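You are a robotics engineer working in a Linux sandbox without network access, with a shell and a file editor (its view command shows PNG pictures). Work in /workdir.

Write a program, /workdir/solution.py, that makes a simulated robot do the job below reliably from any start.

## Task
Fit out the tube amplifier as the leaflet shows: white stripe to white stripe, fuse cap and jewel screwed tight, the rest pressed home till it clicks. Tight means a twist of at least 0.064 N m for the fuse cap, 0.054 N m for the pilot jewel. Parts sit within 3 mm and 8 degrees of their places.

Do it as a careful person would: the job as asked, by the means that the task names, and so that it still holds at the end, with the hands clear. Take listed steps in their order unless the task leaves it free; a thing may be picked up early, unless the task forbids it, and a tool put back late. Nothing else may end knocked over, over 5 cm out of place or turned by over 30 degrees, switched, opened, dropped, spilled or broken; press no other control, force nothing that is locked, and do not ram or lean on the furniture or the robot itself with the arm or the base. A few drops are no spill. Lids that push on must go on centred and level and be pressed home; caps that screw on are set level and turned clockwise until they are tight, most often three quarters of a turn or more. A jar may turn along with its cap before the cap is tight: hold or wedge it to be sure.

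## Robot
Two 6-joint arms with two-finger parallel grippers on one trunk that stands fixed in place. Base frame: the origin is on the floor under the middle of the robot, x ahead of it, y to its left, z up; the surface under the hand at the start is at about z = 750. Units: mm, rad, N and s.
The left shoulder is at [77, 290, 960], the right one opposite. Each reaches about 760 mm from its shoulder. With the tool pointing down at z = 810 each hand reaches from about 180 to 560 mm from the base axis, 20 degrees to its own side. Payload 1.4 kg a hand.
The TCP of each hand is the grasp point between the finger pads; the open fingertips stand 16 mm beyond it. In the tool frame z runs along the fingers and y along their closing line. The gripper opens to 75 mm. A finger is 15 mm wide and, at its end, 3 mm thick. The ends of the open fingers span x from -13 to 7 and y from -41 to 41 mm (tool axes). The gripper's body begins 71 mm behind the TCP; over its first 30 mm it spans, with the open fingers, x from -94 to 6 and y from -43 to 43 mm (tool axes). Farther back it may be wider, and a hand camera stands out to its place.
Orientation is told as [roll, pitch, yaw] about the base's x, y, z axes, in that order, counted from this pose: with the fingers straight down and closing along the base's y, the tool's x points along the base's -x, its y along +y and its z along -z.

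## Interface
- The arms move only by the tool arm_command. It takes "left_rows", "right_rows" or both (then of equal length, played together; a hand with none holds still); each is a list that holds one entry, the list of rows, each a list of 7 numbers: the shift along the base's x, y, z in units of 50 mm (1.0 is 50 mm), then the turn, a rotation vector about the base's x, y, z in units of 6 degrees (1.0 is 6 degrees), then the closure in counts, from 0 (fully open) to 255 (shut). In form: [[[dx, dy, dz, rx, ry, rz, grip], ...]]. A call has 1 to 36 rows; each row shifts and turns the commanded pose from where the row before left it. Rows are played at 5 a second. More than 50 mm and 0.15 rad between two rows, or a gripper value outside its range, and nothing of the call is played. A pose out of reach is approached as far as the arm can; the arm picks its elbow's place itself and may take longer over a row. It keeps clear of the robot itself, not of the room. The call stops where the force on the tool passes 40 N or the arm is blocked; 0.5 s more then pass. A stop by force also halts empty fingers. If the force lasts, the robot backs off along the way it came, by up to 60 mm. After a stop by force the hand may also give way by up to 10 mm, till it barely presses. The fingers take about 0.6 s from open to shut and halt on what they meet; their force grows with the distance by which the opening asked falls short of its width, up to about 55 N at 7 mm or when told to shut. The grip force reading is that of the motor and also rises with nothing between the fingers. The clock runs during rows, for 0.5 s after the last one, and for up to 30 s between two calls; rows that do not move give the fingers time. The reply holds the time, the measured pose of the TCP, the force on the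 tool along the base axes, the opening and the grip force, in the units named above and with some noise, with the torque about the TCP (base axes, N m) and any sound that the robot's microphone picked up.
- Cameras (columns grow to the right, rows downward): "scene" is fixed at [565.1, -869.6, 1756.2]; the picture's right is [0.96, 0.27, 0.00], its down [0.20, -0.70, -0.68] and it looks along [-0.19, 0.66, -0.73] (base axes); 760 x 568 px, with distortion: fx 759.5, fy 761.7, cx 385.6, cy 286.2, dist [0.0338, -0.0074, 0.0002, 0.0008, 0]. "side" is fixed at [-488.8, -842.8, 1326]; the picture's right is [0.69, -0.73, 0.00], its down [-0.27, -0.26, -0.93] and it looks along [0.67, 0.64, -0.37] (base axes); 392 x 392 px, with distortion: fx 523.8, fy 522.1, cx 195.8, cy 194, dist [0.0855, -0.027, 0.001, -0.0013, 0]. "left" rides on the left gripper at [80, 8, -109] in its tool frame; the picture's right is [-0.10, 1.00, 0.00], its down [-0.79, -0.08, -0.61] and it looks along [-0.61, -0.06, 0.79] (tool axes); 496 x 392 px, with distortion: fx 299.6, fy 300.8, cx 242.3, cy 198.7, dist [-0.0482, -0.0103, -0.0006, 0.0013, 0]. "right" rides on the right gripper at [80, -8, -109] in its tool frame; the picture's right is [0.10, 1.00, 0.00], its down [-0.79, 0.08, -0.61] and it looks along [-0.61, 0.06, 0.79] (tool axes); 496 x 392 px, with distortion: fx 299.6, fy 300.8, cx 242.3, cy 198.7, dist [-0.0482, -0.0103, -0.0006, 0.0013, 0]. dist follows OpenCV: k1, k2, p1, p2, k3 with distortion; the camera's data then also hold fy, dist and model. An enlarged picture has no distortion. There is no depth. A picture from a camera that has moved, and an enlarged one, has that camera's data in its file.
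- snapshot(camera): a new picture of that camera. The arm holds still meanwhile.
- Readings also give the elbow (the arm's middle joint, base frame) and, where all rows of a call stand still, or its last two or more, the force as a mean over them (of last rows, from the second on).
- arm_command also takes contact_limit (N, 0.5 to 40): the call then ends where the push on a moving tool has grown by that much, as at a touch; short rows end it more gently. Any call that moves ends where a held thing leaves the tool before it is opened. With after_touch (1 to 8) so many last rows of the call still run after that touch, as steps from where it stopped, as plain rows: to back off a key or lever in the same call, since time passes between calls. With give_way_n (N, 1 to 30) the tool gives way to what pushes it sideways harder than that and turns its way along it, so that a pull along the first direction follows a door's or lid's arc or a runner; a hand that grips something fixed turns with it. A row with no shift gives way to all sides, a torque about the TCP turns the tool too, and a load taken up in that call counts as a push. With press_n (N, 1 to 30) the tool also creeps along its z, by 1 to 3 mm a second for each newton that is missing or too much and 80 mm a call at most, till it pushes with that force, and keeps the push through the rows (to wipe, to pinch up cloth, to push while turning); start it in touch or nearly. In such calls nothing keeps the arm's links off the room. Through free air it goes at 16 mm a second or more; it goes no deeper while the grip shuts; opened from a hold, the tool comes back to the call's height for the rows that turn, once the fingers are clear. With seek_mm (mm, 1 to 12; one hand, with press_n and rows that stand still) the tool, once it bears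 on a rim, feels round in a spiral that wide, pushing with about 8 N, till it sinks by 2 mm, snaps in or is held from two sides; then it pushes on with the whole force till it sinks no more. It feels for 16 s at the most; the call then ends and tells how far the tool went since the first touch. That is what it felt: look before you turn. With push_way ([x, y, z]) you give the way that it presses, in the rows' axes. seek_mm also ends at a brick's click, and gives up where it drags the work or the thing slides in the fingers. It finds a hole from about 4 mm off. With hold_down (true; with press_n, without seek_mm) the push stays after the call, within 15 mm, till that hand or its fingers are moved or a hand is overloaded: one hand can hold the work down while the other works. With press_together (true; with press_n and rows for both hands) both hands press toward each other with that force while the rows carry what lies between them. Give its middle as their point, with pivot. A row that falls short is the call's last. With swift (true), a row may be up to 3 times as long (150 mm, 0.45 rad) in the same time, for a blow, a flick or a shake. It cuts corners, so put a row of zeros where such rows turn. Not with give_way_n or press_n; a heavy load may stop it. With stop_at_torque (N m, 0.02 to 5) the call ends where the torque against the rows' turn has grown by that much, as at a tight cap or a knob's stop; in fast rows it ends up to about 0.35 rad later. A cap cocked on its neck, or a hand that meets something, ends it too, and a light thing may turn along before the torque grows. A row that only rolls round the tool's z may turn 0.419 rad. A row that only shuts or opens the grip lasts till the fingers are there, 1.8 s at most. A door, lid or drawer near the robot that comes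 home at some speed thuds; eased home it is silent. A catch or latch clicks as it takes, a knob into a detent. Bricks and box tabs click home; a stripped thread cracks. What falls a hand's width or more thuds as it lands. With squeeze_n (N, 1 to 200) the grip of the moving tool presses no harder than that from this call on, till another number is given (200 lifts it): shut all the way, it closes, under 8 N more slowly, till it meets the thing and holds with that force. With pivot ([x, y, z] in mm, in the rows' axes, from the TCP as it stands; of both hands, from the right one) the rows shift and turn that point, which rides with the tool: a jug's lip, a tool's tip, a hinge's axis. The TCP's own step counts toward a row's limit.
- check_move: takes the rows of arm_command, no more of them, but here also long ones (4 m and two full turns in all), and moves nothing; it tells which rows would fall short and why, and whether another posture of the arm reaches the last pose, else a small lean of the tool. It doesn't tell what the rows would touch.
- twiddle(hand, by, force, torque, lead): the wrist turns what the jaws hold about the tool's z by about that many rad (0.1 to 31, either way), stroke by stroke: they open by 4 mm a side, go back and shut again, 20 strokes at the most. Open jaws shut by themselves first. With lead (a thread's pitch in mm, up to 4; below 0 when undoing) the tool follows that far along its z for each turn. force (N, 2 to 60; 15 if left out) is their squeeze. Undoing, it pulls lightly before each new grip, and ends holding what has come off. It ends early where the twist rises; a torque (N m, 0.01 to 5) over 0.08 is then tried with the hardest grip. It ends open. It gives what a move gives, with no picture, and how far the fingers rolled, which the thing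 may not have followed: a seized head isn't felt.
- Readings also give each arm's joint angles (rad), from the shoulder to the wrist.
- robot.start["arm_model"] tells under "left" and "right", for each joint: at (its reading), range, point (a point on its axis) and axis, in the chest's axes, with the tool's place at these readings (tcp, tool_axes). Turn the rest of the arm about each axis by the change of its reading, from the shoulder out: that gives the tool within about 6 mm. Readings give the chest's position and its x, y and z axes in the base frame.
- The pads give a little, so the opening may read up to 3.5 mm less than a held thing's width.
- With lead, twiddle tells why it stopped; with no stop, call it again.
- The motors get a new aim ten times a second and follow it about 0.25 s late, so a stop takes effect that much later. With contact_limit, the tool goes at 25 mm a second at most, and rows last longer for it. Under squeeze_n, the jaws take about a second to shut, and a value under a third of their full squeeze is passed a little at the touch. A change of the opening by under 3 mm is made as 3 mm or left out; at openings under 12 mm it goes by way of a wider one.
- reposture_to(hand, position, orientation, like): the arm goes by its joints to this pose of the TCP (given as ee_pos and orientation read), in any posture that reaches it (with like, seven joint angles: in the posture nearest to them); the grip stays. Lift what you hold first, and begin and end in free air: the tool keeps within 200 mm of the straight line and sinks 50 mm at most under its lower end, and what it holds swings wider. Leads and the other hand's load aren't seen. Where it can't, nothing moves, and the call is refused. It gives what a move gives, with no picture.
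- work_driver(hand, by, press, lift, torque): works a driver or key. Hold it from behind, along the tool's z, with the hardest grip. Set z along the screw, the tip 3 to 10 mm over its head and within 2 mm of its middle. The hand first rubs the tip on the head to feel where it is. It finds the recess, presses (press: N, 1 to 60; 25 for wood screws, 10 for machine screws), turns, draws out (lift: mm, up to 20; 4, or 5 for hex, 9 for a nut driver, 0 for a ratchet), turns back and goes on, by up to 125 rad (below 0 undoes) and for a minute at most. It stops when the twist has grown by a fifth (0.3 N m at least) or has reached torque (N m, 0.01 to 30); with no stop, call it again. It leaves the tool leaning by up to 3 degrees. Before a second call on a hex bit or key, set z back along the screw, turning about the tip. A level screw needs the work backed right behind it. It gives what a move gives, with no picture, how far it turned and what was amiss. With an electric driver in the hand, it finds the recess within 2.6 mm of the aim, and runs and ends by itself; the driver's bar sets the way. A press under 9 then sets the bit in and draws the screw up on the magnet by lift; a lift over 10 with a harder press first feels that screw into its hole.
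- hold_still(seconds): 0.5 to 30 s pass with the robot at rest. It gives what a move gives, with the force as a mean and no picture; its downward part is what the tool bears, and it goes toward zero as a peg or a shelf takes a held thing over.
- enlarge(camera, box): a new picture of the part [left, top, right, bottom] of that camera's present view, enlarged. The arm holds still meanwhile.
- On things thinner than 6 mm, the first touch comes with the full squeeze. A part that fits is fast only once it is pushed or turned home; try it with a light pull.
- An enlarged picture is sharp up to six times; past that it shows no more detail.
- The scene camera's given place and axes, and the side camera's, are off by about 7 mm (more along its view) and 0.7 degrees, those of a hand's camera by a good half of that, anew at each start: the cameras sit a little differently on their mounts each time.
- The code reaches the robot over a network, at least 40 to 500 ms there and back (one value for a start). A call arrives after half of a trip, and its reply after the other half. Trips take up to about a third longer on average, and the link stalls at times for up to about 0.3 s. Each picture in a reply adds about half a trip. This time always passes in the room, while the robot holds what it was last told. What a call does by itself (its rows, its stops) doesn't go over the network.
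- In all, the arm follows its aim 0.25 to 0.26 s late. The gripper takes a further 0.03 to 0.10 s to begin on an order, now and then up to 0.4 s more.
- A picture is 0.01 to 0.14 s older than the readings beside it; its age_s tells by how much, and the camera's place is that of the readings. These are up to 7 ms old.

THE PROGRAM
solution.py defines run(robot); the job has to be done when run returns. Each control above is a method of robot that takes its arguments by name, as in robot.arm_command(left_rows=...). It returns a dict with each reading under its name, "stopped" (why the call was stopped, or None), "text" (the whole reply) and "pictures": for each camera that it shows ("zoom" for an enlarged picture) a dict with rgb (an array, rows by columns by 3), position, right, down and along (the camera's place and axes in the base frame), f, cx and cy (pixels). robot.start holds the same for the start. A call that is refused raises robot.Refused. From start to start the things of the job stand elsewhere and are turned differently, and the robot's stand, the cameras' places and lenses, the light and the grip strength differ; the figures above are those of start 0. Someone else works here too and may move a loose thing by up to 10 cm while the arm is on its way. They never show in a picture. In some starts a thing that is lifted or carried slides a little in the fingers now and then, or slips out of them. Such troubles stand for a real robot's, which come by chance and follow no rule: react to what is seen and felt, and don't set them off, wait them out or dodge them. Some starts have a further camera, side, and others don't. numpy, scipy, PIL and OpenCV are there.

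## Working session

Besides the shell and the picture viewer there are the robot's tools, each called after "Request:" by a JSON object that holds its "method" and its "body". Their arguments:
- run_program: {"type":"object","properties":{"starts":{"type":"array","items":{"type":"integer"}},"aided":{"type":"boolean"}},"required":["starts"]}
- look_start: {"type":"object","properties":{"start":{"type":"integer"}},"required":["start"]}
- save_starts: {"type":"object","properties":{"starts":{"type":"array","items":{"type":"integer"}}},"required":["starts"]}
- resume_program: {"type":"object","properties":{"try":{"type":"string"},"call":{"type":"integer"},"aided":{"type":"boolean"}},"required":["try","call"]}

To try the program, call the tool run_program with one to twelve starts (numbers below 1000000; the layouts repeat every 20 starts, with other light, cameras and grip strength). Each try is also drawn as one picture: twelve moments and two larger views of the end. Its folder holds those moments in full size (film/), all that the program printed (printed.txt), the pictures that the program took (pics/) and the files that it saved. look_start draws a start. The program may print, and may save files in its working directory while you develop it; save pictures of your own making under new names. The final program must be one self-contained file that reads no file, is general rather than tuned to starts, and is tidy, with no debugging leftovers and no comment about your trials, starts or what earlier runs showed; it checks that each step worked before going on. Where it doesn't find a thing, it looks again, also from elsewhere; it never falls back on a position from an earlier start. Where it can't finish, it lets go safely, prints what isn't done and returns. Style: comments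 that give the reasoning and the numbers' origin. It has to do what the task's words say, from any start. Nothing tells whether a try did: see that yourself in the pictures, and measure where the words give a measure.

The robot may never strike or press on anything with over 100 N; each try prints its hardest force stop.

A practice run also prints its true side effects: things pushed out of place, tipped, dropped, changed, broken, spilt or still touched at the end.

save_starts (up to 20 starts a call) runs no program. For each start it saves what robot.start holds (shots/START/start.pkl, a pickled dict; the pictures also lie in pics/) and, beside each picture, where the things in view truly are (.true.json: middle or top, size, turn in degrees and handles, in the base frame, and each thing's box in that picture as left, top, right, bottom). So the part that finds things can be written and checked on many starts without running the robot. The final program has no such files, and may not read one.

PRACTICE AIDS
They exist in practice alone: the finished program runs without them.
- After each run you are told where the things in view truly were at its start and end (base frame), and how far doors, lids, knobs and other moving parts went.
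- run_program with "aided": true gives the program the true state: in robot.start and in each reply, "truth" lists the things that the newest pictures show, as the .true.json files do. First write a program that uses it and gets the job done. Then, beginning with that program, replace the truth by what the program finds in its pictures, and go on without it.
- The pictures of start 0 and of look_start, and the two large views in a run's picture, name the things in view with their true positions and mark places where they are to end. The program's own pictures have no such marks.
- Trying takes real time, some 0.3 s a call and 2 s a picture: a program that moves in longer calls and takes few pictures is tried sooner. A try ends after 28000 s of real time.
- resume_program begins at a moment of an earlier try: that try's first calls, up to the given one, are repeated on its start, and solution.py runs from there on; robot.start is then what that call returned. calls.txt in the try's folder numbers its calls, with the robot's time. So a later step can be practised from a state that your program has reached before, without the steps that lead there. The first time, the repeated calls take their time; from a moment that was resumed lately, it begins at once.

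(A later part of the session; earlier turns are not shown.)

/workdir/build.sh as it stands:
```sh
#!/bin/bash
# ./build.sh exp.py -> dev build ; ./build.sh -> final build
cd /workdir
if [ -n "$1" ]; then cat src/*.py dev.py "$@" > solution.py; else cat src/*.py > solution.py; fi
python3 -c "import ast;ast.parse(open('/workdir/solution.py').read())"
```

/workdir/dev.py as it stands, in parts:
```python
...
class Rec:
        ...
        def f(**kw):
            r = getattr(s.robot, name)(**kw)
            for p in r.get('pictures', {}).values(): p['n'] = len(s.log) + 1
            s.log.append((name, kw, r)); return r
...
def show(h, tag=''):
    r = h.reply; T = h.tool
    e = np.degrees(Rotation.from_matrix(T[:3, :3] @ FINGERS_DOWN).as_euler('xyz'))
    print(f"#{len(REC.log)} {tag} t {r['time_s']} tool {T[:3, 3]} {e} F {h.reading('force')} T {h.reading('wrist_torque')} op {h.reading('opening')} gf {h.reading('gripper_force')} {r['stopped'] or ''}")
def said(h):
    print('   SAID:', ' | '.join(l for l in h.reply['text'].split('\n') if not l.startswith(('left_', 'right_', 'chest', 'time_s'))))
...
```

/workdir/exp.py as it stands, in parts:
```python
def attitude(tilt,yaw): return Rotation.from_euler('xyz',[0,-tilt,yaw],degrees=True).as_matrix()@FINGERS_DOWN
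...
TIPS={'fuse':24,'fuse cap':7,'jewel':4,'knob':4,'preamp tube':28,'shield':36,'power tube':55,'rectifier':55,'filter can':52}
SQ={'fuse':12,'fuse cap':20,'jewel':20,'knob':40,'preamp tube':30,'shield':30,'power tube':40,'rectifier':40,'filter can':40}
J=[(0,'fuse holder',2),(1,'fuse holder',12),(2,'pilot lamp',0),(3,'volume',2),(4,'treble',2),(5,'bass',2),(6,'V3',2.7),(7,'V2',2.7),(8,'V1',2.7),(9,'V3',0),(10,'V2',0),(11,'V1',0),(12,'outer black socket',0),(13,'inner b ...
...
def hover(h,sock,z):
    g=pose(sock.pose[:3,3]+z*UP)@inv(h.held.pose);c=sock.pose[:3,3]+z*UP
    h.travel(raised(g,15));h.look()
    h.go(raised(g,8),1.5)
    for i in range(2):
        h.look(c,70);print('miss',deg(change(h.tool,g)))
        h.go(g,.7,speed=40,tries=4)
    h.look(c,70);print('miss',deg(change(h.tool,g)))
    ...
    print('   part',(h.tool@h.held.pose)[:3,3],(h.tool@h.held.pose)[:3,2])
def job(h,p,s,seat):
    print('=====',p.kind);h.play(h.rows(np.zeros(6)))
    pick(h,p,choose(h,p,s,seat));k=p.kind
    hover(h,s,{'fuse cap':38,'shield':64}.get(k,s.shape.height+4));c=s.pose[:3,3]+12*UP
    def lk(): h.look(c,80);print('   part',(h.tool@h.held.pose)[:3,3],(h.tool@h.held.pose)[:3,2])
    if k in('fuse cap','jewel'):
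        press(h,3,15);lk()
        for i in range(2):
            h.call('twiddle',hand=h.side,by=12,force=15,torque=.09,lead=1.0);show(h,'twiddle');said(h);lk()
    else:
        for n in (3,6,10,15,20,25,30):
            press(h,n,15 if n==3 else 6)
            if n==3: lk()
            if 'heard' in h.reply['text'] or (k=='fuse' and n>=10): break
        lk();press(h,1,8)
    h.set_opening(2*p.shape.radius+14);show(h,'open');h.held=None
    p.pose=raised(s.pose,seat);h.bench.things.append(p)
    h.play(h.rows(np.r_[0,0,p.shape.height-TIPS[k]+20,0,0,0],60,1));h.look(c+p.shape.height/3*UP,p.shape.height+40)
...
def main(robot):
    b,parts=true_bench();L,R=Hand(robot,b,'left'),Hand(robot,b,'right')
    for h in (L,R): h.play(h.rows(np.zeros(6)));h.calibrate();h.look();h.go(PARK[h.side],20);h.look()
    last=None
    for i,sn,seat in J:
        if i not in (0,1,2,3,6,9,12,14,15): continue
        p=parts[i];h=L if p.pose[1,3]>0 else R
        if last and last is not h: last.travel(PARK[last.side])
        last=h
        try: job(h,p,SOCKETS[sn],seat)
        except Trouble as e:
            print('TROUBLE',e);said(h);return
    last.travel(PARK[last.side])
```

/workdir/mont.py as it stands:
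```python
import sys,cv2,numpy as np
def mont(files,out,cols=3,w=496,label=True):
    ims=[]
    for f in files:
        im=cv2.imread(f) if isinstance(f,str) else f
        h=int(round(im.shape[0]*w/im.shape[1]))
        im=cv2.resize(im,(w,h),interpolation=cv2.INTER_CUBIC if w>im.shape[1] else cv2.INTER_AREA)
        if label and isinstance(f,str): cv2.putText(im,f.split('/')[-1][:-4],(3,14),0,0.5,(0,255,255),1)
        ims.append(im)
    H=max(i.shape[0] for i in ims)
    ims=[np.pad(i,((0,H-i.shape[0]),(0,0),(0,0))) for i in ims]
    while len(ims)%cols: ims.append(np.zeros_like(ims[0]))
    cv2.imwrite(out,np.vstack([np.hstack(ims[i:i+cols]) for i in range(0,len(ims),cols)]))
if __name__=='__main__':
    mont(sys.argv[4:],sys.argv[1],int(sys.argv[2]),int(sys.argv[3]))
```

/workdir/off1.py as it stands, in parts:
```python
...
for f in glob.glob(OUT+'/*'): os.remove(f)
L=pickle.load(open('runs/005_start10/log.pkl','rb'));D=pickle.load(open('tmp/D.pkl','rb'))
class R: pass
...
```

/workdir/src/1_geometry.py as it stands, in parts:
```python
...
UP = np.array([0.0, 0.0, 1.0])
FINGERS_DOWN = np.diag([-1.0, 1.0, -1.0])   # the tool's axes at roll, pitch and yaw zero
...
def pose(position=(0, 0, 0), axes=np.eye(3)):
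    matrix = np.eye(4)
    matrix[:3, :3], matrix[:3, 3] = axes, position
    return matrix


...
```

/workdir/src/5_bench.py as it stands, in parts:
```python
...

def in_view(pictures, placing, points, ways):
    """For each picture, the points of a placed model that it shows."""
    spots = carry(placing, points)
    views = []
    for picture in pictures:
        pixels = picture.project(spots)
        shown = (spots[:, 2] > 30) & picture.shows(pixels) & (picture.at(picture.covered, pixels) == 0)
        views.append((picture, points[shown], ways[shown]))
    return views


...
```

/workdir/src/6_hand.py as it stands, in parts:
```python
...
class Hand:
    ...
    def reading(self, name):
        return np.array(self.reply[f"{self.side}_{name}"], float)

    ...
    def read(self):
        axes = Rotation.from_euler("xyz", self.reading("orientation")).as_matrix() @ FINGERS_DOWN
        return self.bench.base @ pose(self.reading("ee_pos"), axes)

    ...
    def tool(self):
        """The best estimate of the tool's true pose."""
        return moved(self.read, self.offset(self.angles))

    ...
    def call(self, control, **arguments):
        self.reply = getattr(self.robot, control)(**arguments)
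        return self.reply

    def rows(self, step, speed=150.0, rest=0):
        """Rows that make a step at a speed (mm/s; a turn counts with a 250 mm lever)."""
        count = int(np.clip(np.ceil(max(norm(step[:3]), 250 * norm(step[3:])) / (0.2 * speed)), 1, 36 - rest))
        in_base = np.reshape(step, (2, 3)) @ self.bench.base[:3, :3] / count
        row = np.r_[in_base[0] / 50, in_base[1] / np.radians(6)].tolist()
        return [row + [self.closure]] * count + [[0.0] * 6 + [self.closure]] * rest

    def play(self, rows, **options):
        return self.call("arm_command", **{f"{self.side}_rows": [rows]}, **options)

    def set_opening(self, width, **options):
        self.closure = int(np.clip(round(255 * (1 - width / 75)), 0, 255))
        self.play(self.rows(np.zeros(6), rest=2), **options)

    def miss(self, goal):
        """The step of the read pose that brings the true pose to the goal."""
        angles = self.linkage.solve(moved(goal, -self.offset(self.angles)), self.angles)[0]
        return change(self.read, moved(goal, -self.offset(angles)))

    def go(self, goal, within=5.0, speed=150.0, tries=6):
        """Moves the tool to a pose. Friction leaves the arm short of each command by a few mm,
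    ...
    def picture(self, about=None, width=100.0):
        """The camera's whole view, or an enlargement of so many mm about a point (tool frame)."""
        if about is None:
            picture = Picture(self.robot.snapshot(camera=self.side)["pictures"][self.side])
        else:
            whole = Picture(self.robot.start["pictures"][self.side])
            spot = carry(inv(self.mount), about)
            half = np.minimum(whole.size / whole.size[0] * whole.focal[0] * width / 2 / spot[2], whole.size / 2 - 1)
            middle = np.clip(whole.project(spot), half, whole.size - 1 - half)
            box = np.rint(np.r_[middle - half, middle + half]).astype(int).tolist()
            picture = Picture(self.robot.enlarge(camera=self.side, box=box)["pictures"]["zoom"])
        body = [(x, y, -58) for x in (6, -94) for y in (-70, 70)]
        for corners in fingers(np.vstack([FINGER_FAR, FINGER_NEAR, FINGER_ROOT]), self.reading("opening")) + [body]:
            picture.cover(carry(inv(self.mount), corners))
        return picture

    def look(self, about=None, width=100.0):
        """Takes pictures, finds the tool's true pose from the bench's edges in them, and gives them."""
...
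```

```bash
cd /workdir/runs/009_start10; grep -v "fit ov" printed.txt | head -75 | cut -c1-420
```

```text
===== fuse
CHOSE fuse (np.float64(1.8666345902583292), 30, 0)
#40 hover t 48.9 tool [ -4.67 214.84  58.18] [  0.29 -30.14   0.02] F [ 0.4 -0.1  0.6] T [-0.03 -0.01 -0.01] op 22.7 gf 0.0 
#45 down t 57.5 tool [ -7.61 214.73  40.8 ] [ -0.11 -30.28   0.01] F [0.5 0.9 1.2] T [ 0.03  0.06 -0.01] op 22.7 gf 0.1 
miss [-0.5   0.24  0.23  0.02  0.08  0.02]
#49 shut t 63.6 tool [ -8.83 214.58  39.48] [ -0.05 -29.51  -0.09] F [-0.9  0.  -0.7] T [-0.05 -0.04  0.02] op 5.4 gf 14.1 
in hand [15.15  0.51 36.65]
#53 lifted t 68.7 tool [-10.69 215.54  70.08] [  0.11 -29.14  -0.11] F [-0.5 -0.4 -0.7] T [ 0.   -0.04  0.  ] op 5.4 gf 14.5 
   SAID: left joints allow a turn about the tool's z of: [2.443, -1.745]
miss [-0.16 -0.3  -8.51 -0.52 -0.11 -0.14]
miss [ 0.21  0.52  0.11  0.08  0.07 -0.05]
miss [ 0.27  0.46  0.26  0.06  0.07 -0.05]
#73 press 3 t 94.7 tool [-53.27  79.48  85.34] [ -0.17 -29.68  -0.01] F [-1.5  0.7  4.7] T [0.05 0.05 0.  ] op 5.4 gf 14.0 
   SAID: left joints allow a turn about the tool's z of: [2.967, -1.222]
   part [-48.29  79.88  45.99] [-0.  0.  1.]
   part [-48.11  80.03  46.41] [-0.  0.  1.]
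#77 press 6 t 99.8 tool [-53.12  79.5   85.45] [ -0.1  -29.71  -0.02] F [-2.3  0.5  7.7] T [ 0.09  0.1  -0.06] op 5.4 gf 14.2 
   SAID: left joints allow a turn about the tool's z of: [2.967, -1.222]
   part [-48.11  79.94  46.11] [-0.  0.  1.]
#78 press 10 t 102.0 tool [-52.78  79.41  84.95] [  0.02 -29.88  -0.16] F [-2.6 -0.1 12.1] T [0.19 0.14 0.01] op 5.4 gf 14.3 
   SAID: left joints allow a turn about the tool's z of: [2.967, -1.222]
   part [-47.66  79.92  45.62] [-0.01 -0.    1.  ]
   part [-48.07  80.05  46.37] [-0.01 -0.    1.  ]
#82 press 1 t 107.6 tool [-53.46  79.76  86.54] [ -0.01 -29.99  -0.15] F [-1.2  0.3  4.8] T [0.13 0.07 0.03] op 5.4 gf 13.7 
   SAID: left joints allow a turn about the tool's z of: [2.967, -1.222]
   part [-48.27  80.24  47.22] [-0.01 -0.    1.  ]
#83 open t 109.3 tool [-53.07  78.46  84.61] [ -0.25 -29.94  -0.14] F [ 0.1 -0.5  1.3] T [0.02 0.03 0.02] op 20.2 gf 0.1 
===== fuse cap
CHOSE fuse cap (np.float64(2.1615498681769956), 0, 60)
#97 hover t 126.4 tool [-63.7  214.74  49.96] [ 0.15 -0.02 60.42] F [-0.3 -0.9  1.5] T [0.   0.04 0.05] op 39.4 gf 0.1 
#98 down t 129.8 tool [-63.34 214.64  22.94] [ 0.18 -0.03 60.42] F [-0.1 -1.   0.5] T [ 0.    0.03 -0.01] op 39.4 gf 0.1 
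miss [-0.89  0.16  0.32  0.03 -0.17 -0.5 ]
#102 shut t 135.5 tool [-64.39 214.99  21.44] [ 0.36  0.33 60.04] F [ 0.5 -0.6  1.2] T [ 0.04  0.08 -0.01] op 23.4 gf 16.8 
in hand [-0.01 -0.55 21.21]
#106 lifted t 140.5 tool [-66.47 215.53  52.77] [ 0.81  0.6  60.21] F [-0.1  0.  -3.1] T [ 0.   -0.09 -0.01] op 23.4 gf 16.5 
   SAID: left joints allow a turn about the tool's z of: [3.491, -0.698]
miss [-0.96  0.17 -7.5  -0.12  0.11 -0.15]
miss [-0.31  0.15  0.28 -0.18 -0.14  0.02]
miss [-0.2   0.22  0.3  -0.22 -0.17  0.05]
#126 press 3 t 166.2 tool [-48.07  79.74  85.01] [ 0.45  0.34 60.05] F [0.4 0.1 5.1] T [ 0.07 -0.01  0.02] op 23.4 gf 16.3 
   SAID: left joints allow a turn about the tool's z of: [3.84, -0.349]
   part [-47.8   79.45  63.8 ] [ 0. -0.  1.]
   part [-47.62  79.85  64.08] [-0. -0.  1.]
#130 twiddle t 200.6 tool [-55.12  76.36  79.55] [  -0.47   -0.83 -166.45] F [ 1.1 -1.   0.3] T [-0.05  0.02  0.02] op 23.0 gf 14.9 the arm has no room for the strokes
   SAID: fingers rolled: 3.543 | strokes: 5 | stopped: the arm has no room for the strokes
   part [-53.61  79.44  57.88] [ 0.02 -0.02  1.  ]
#134 twiddle t 233.8 tool [-65.21  77.78  72.29] [  -1.39   -2.11 -167.36] F [-0.9  0.5  0. ] T [ 0.03 -0.02 -0.03] op 0.0 gf 4.3 the grip shut on nothing
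   SAID: fingers rolled: 0.035 | strokes: 2 | stopped: the grip shut on nothing
   part [-67.23  77.54  51.25] [ 0.05 -0.02  1.  ]
#138 open t 238.5 tool [-66.05  76.92  72.33] [  -1.49   -2.14 -167.59] F [ 0.   1.2 -0.5] T [ 0.01  0.   -0.01] op 38.1 gf 0.1 
===== jewel
CHOSE jewel (np.float64(6.305697252146571), 0, -75)
#153 hover t 257.3 tool [-65.18 278.16  47.11] [ -0.07   0.12 -74.62] F [ 0.3 -0.1  0.9] T [0.02 0.01 0.01] op 34.9 gf 0.0 
#157 down t 264.7 tool [-63.65 276.91  20.78] [  0.03  -0.19 -75.11] F [-0.4  0.1  2.1] T [-0.03  0.05  0.01] op 34.9 gf 0.1 
miss [-0.39 -0.16 -0.58  0.2  -0.04  0.  ]
#161 shut t 270.6 tool [-64.08 277.7   19.62] [  0.1   -0.06 -74.95] F [1.2 0.8 0.8] T [ 0.    0.05 -0.01] op 18.2 gf 17.1 
in hand [-0.83 -0.3  19.43]
#165 lifted t 275.7 tool [-66.54 278.84  51.23] [ -0.29   0.17 -74.76] F [ 3.4 -2.1 -3.2] T [-0.01 -0.05  0.03] op 18.2 gf 16.2 
   SAID: left joints allow a turn about the tool's z of: [1.047, -3.316]
miss [-0.49  0.65 -7.89 -0.14  0.11  0.  ]
miss [ 0.83 -0.16  0.37  0.18  0.09  0.01]
miss [-0.95  0.02 -0.64 -0.03  0.07 -0.04]
#192 press 3 t 311.8 tool [-55.94  27.    66.26] [ -0.06   0.   -74.69] F [ 1.5 -0.9  4.6] T [ 0.08  0.04 -0.01] op 18.2 gf 16.6 
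   SAID: left joints allow a turn about the tool's z of: [1.571, -2.618]
   part [-56.03  26.12  46.83] [0. 0. 1.]
   part [-56.29  25.83  47.23] [0.01 0.   1.  ]
#196 twiddle t 357.4 tool [-63.58  23.82  64.04] [   0.44    0.69 -173.05] F [ 2.3 -1.6  0.4] T [0.07 0.04 0.03] op 18.2 gf 11.9 the arm has no room for the strokes
   SAID: fingers rolled: 1.1 | strokes: 4 | stopped: the arm has no room for the strokes
   part [-63.31  25.22  44.43] [-0.01  0.    1.  ]
#200 twiddle t 423.1 tool [-60.82  23.64  65.06] [  -1.96    2.03 -173.39] F [-0.8  1.5  1. ] T [ 0.03 -0.01  0.04] op 74.9 gf 0.1 
   SAID: fingers rolled: 0.035 | strokes: 2
   part [-62.13  25.97  44.92] [-0.02 -0.05  1.  ]
#204 open t 431.7 tool [-62.2   27.22  64.65] [  -3.15    1.69 -173.25] F [0.3 2.  2.2] T [0.11 0.02 0.04] op 32.3 gf 0.0 
Traceback (most recent call last):
  File "solution.py", line 728, in run
```

```bash
cd /workdir/runs/009_start10; ls pics/*zoom.png | tr '\n' ' '; python3 ../../mont.py ../../tmp/a.png 4 400 pics/0{52,56,72,76,87}_zoom.png pics/1{05,09,25,29,33,42,64,68,91,95}_zoom.png pics/208_zoom.png
```

```text
pics/004_zoom.png pics/008_zoom.png pics/011_zoom.png pics/022_zoom.png pics/026_zoom.png pics/029_zoom.png pics/048_zoom.png pics/058_zoom.png pics/063_zoom.png pics/068_zoom.png pics/078_zoom.png pics/084_zoom.png pics/087_zoom.png pics/092_zoom.png pics/098_zoom.png pics/105_zoom.png pics/117_zoom.png pics/122_zoom.png pics/127_zoom.png pics/131_zoom.png pics/142_zoom.png pics/146_zoom.png pics/150_zoom.png pics/155_zoom.png pics/160_zoom.png pics/165_zoom.png pics/170_zoom.png pics/182_zoom.png pics/190_zoom.png pics/194_zoom.png pics/199_zoom.png pics/211_zoom.png pics/216_zoom.png pics/224_zoom.png pics/228_zoom.png pics/233_zoom.png pics/238_zoom.png pics/243_zoom.png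 [ WARN:0@0.007] global loadsave.cpp:275 findDecoder imread_('pics/052_zoom.png'): can't open/read file: check file path/integrity
Traceback (most recent call last):
  File "/workdir/runs/009_start10/../../mont.py", line 15, in <module>
    mont(sys.argv[4:],sys.argv[1],int(sys.argv[2]),int(sys.argv[3]))
    ~~~~^^^^^^^^^^^^^^^^^^^^^^^^^^^^^^^^^^^^^^^^^^^^^^^^^^^^^^^^^^^^
  File "/workdir/runs/009_start10/../../mont.py", line 6, in mont
    h=int(round(im.shape[0]*w/im.shape[1]))
                ^^^^^^^^
AttributeError: 'NoneType' object has no attribute 'shape'
```

View /workdir/tmp/a.png

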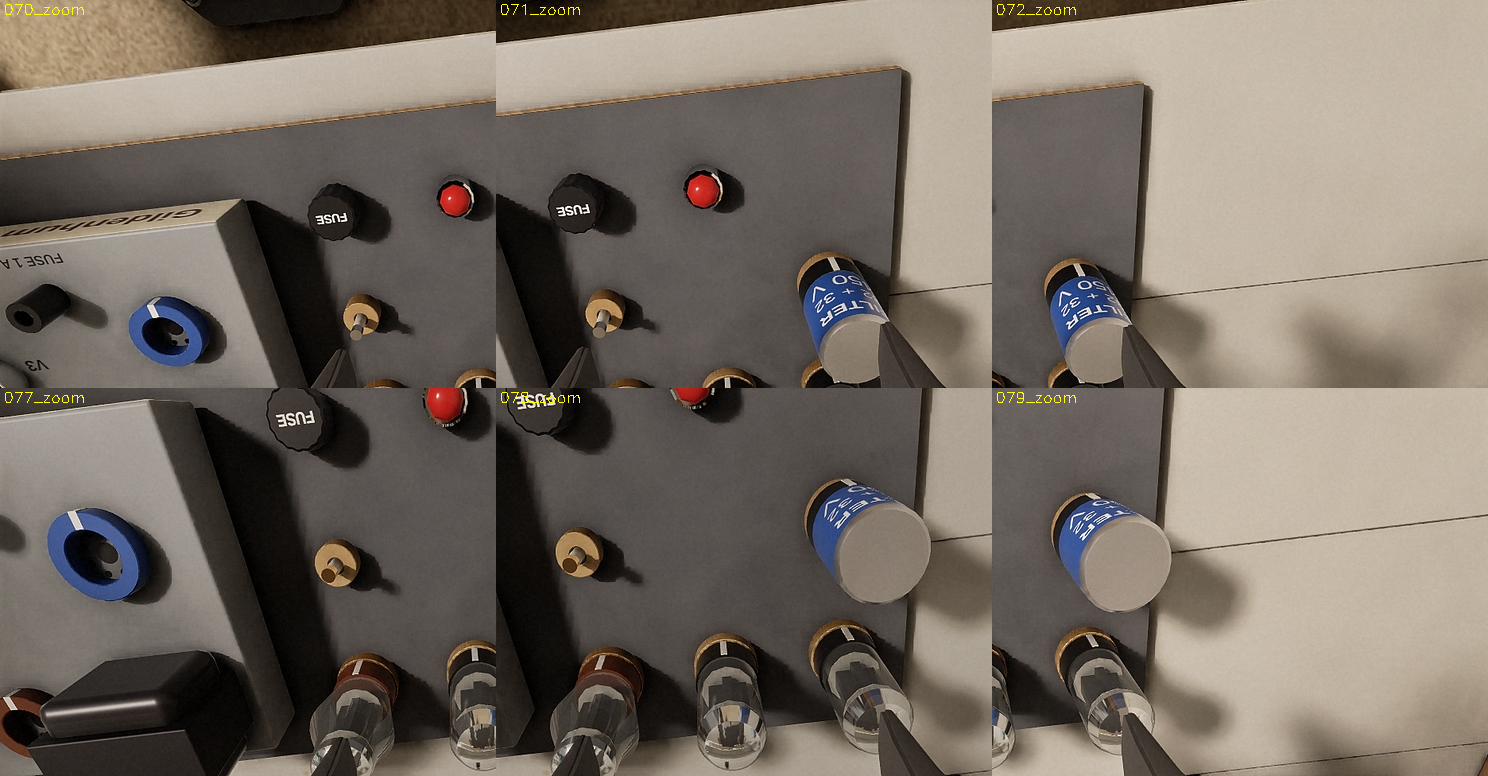

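```bash
cd /workdir; cat > logs.py <<'E'
import pickle,glob,cv2,sys,numpy as np
from mont import mont
def load(run,rgb=True):
    d=glob.glob(f'/workdir/runs/{int(run):03d}_*')[0]
    start,L=pickle.load(open(d+'/log.pkl','rb'))
    F=sorted([f for f in glob.glob(d+'/pics/*.png') if not f.split('/')[-1].startswith('000')],key=lambda f:int(f.split('/')[-1].split('_')[0]));k=0
    for n,kw,r in L:
        for p in r.get('pictures',{}).values():
            if n in('snapshot','enlarge'):
                p['file']=F[k];k+=1
                if rgb: p['rgb']=cv2.imread(p['file'])[...,::-1].copy()
    return start,L
if __name__=='__main__':
    # logs.py run cols width n1 n2 ...  (nearest picture at or before my call number)
    s,L=load(sys.argv[1],False);ims=[]
    for a in sys.argv[4:]:
        n=int(a)
        while not L[n-1][2].get('pictures') or L[n-1][0] not in('snapshot','enlarge'): n-=1
        im=cv2.imread(list(L[n-1][2]['pictures'].values())[0]['file']);cv2.putText(im,str(n),(3,18),0,.7,(0,255,255),2);ims.append(im)
    mont(ims,'/workdir/tmp/a.png',int(sys.argv[2]),int(sys.argv[3]))
E
python3 logs.py 9 4 380 52 56 72 76 87 105 109 125 129 133 142 164 168 191 195 208
```

```text
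(no output)
```

View /workdir/tmp/a.png

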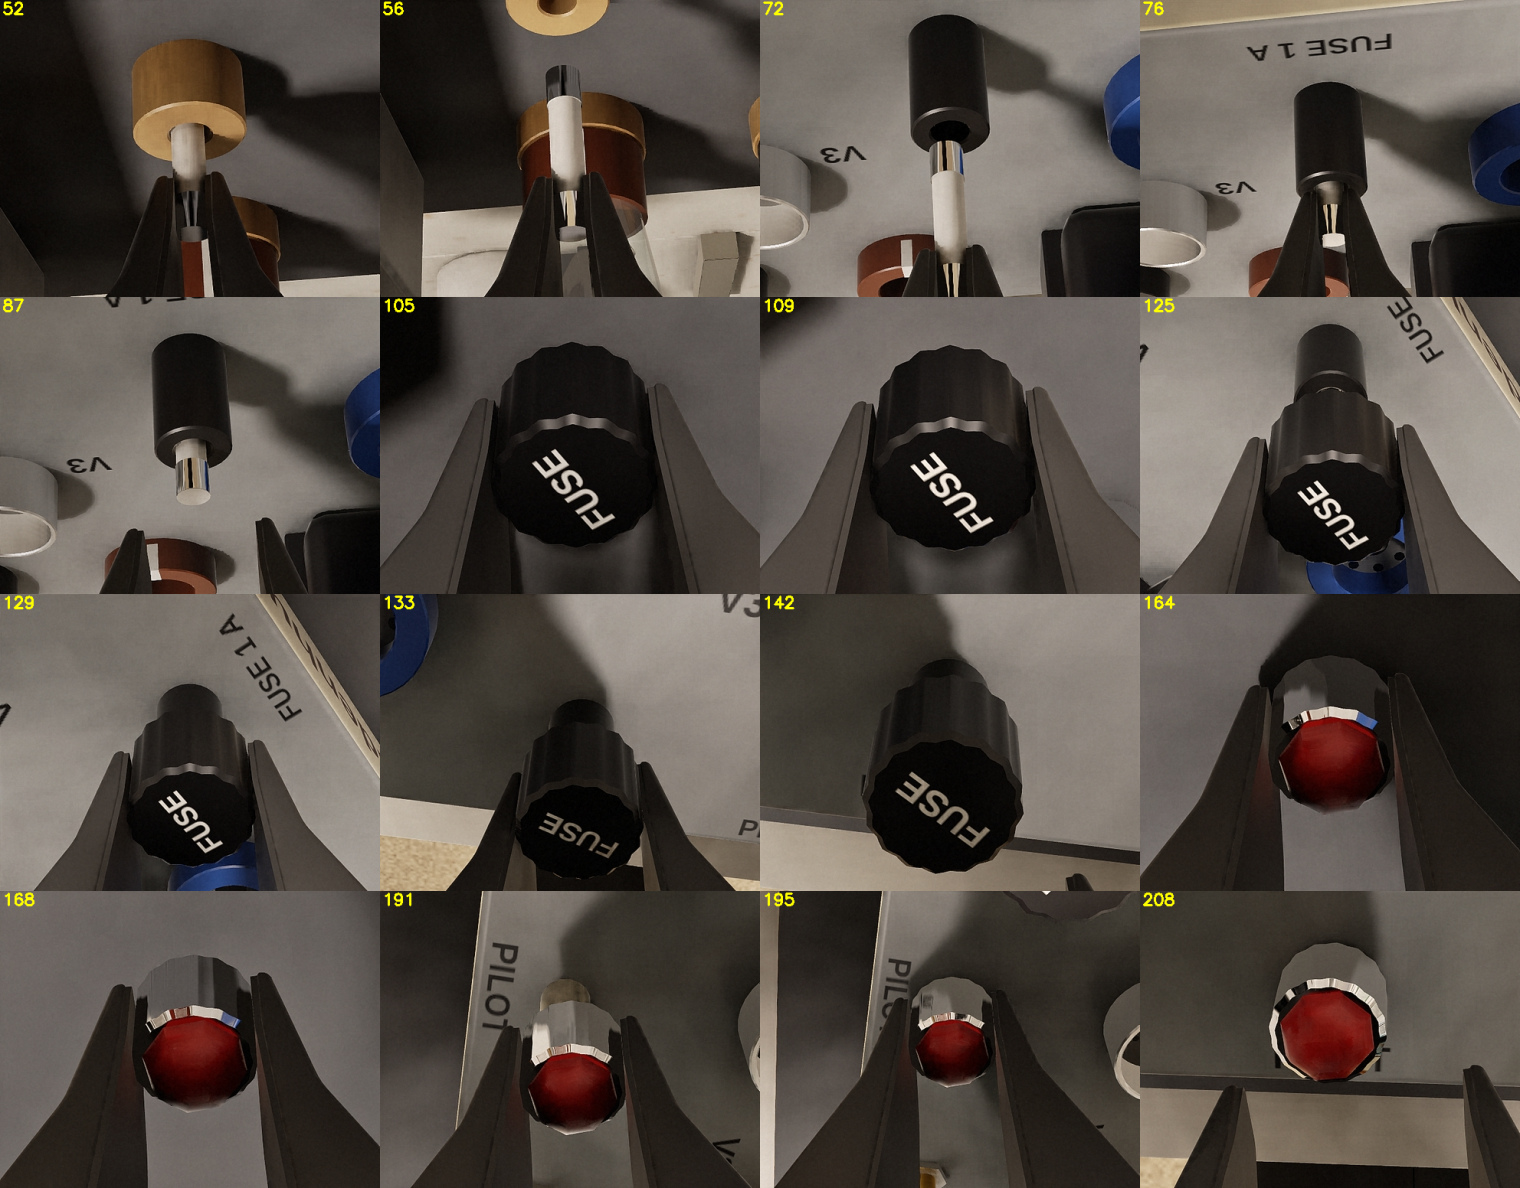

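```bash
cd /workdir; sed -i 's/a turn counts with a 250 mm lever/a turn counts with a 300 mm lever/; s/max(norm(step\[:3\]), 250 \* norm(step\[3:\]))/max(norm(step[:3]), 300 * norm(step[3:]))/' src/6_hand.py
python3 - <<'E'
s=open('/workdir/exp.py').read()
s=s.replace('''        for i in range(2):
            h.call('twiddle',hand=h.side,by=12,force=15,torque=.09,lead=1.0);show(h,'twiddle');said(h);lk()
''','''        screw(h,p,s)
''').replace(" or (k=='fuse' and n>=10)","").replace("'fuse':12,","'fuse':25,").replace("'fuse cap':20,'jewel':20","'fuse cap':30,'jewel':30")
s=s.replace("def job(",'''def torque(h,n=3):
    T=[]
    for i in range(n): h.play(h.rows(np.zeros(6)));T.append(np.r_[h.reading('force'),h.reading('wrist_torque')])
    return np.mean(T,0)
def screw(h,p,s):
    c=s.pose[:3,3];z=(h.tool@h.held.pose)[2,3];total=0;big=0
    yaw=lambda:np.degrees(Rotation.from_matrix(h.tool[:3,:3]@FINGERS_DOWN).as_euler('xyz'))[2]
    at=lambda y,dz=0:pose((c[0],c[1],z+TIPS[p.kind]+16+dz),attitude(0,y))
    y=yaw()
    for stroke in range(6):
        while y>-100:
            d=20 if big==0 else 4
            y-=d;total+=d
            step=h.miss(at(y));step[2]=0
            if big: step[5]=-np.radians(d)
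            h.play(h.rows(step,100,1),press_n=3,push_way=[0,0,-1]);txt=h.reply['text']
            T=torque(h);print(f'turned {total} yaw {yaw():.1f} cmd {y:.0f} FT {T} z {h.tool[2,3]:.1f} xy {h.tool[:2,3]-c[:2]} op {h.reading("opening")}','HEARD '+txt.split('heard')[1] if 'heard' in txt else '')
            if abs(T[5])>.07 or big: big+=1
            if 'heard' in txt or big>14: h.look(c+15*UP,70);return
            if total%60==0 and not big: h.look(c+15*UP,70)
        h.look(c+15*UP,70)
        h.play(h.rows(np.zeros(6),rest=4),press_n=1,push_way=[0,0,-1])
        h.set_opening(2*p.shape.radius+16);held=h.held;h.held=None
        h.go(at(y,2),2);y=60;h.go(at(y,2),3);h.look();h.go(at(y,1),1.0);h.look(c+15*UP,70);h.go(at(y,1),1.0)
        h.set_opening(0,squeeze_n=30);h.held=held;show(h,'regrip')
def job(''').replace("(0,1,2,3,6,9,12,14,15)","(0,1,2)")
open('/workdir/exp.py','w').write(s)
E
./build.sh exp.py
```

```text
(no output)
```

Request:
{"method": "run_program", "body": {"starts": [10]}}

```text
start 10: the program ran to its end; ended at 798 s after 579 calls; force stops 0; side effects: none; picture: runs/010_start10/film.png
truly, at the start (base frame, mm): mains fuse middle [388.0, 195.0, 776.0], turned -90.0 degrees; fuse cap middle [328.0, 195.0, 770.0], turned -90.0 degrees; pilot jewel middle [328.0, 257.0, 770.0], turned -90.0 degrees; amplifier knob middle [328.0, -235.0, 768.0], turned -90.0 degrees; amplifier knob middle [328.0, -297.0, 768.0], turned -90.0 degrees; amplifier knob middle [328.0, -359.0, 768.0], turned -90.0 degrees; preamp tube middle [392.0, -235.0, 788.0], turned -90.0 degrees; preamp tube middle [392.0, -297.0, 788.0], turned -90.0 degrees; preamp tube middle [392.0, -359.0, 788.0], turned -90.0 degrees; tube shield middle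 [456.0, -235.0, 791.0], turned -90.0 degrees; tube shield middle [456.0, -297.0, 791.0], turned -90.0 degrees; tube shield middle [456.0, -359.0, 791.0], turned -90.0 degrees; rectifier tube middle [454.0, 195.0, 810.0], turned -90.0 degrees; power tube middle [454.0, 257.0, 806.0], turned -90.0 degrees; power tube middle [454.0, 319.0, 806.0], turned -90.0 degrees; filter can middle [388.0, 319.0, 800.0], turned -90.0 degrees
truly, at the end (base frame, mm): fuse cap middle [345.0, 59.0, 833.0], turned -52.0 degrees; pilot jewel middle [337.0, 5.0, 817.0], turned 172.0 degrees; amplifier knob middle [329.0, -236.0, 768.0], turned -90.0 degrees; amplifier knob middle [329.0, -298.0, 768.0], turned -90.0 degrees; amplifier knob middle [328.0, -360.0, 768.0], turned -90.0 degrees; preamp tube middle [393.0, -236.0, 788.0], turned -90.0 degrees; preamp tube middle [393.0, -298.0, 788.0], turned -90.0 degrees; preamp tube middle [392.0, -360.0, 788.0], turned -90.0 degrees; tube shield middle [457.0, -236.0, 791.0], turned -90.0 degrees; tube shield middle [457.0, -298.0, 791.0], turned -90.0 degrees; tube shield middle [456.0, -360.0, 791.0], turned -90.0 degrees; rectifier tube middle [455.0, 194.0, 810.0], turned -90.0 degrees; power tube middle [455.0, 256.0, 806.0], turned -90.0 degrees; power tube middle [455.0, 318.0, 806.0], turned -90.0 degrees; filter can middle [389.0, 318.0, 800.0], turned -90.0 degrees; staple strip middle [580.0, 240.0, 755.0], turned -90.0 degrees
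.4 cmd -95 FT [ 1.4  -1.83  5.27  0.12  0.14  0.05] z 66.5 xy [-0.61  0.05] op 17.9 
turned 40 yaw -114.4 cmd -115 FT [-0.2  -2.27  6.27  0.07  0.1   0.07] z 66.7 xy [-0.64 -0.32] op 17.9 
   fit ov063 #495 place_camera/look step [-0.82 -0.72  0.11 -0.23  0.2  -0.1 ] sd [0.03 0.06 0.08 0.06 0.04 0.03] share 0.88 n 607 0.3s
   fit ov064 #504 place_camera/look step [-0.11 -0.47  0.43 -0.03  0.01  0.11] sd [0.08 0.09 0.18 0.13 0.09 0.05] share 0.85 n 396 0.2s
   fit ov065 #509 place_camera/look step [-0.09 -0.23  0.31  0.03  0.12 -0.11] sd [0.06 0.07 0.11 0.09 0.07 0.04] share 0.78 n 442 0.3s
#513 regrip t 713.0 tool [-56.24  26.41  66.99] [-0.06  0.18 59.99] F [-0.8 -0.7  0.1] T [ 0.02 -0.03  0.02] op 17.9 gf 26.7 
turned 44 yaw 56.2 cmd 56 FT [-2.1   1.97  2.3   0.03 -0.05  0.06] z 66.6 xy [-0.24  0.01] op 17.9 
turned 48 yaw 52.3 cmd 52 FT [-3.    2.43  4.43  0.04 -0.15  0.03] z 66.2 xy [0.04 0.17] op 17.9 
turned 52 yaw 48.8 cmd 48 FT [-1.87  2.1   4.3   0.06  0.02  0.05] z 66.3 xy [-0.6 -0. ] op 17.9 
turned 56 yaw 44.3 cmd 44 FT [-2.2   2.53  4.77 -0.05 -0.03  0.01] z 66.3 xy [-0.45 -0.08] op 17.9 
turned 60 yaw 40.6 cmd 40 FT [-1.83  2.6   5.    0.09  0.04  0.06] z 66.2 xy [-0.23 -0.2 ] op 17.9 
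turned 64 yaw 36.6 cmd 36 FT [-1.5   2.17  5.7   0.07  0.04  0.02] z 66.4 xy [-0.15 -0.14] op 17.9 
turned 68 yaw 32.7 cmd 32 FT [-1.9   2.9   4.77 -0.1   0.05  0.02] z 66.2 xy [-0.22 -0.24] op 17.9 
turned 72 yaw 29.1 cmd 28 FT [-1.1   1.63  5.    0.    0.08  0.02] z 66.3 xy [-0.18 -0.21] op 17.9 
turned 76 yaw 24.4 cmd 24 FT [-0.6   1.03  5.43  0.06  0.08  0.01] z 66.4 xy [ 0.17 -0.08] op 17.9 
turned 80 yaw 21.0 cmd 20 FT [-1.4   2.    4.77  0.02  0.03  0.05] z 66.5 xy [0.15 0.3 ] op 17.9 
turned 84 yaw 16.6 cmd 16 FT [-2.63  2.43  4.53 -0.01  0.01  0.04] z 66.3 xy [0.28 0.28] op 17.9 
turned 88 yaw 12.8 cmd 12 FT [-1.03  1.53  5.43  0.1   0.05  0.05] z 66.1 xy [ 0.18 -0.12] op 17.9 
turned 92 yaw 8.9 cmd 8 FT [-1.9   2.23  5.6   0.01  0.05  0.04] z 66.0 xy [ 0.18 -0.13] op 17.9 
turned 96 yaw 4.9 cmd 4 FT [-1.87  1.9   5.03  0.03 -0.02  0.05] z 66.3 xy [ 0.43 -0.03] op 17.9 
   fit ov066 #572 place_camera/look step [ 0.32  0.16 -0.3  -0.08 -0.11  0.02] sd [0.05 0.09 0.08 0.05 0.07 0.03] share 0.85 n 598 0.3s
#573 open t 787.9 tool [-56.    26.24  62.9 ] [0.29 0.36 4.69] F [-0.9  1.4  3.6] T [0.   0.03 0.07] op 32.6 gf 0.0 
   fit ov067 #577 place_camera/look step [-0.17  0.34  0.97  0.12  0.03  0.04] sd [0.08 0.05 0.1  0.04 0.08 0.02] share 0.85 n 766 0.3s
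```

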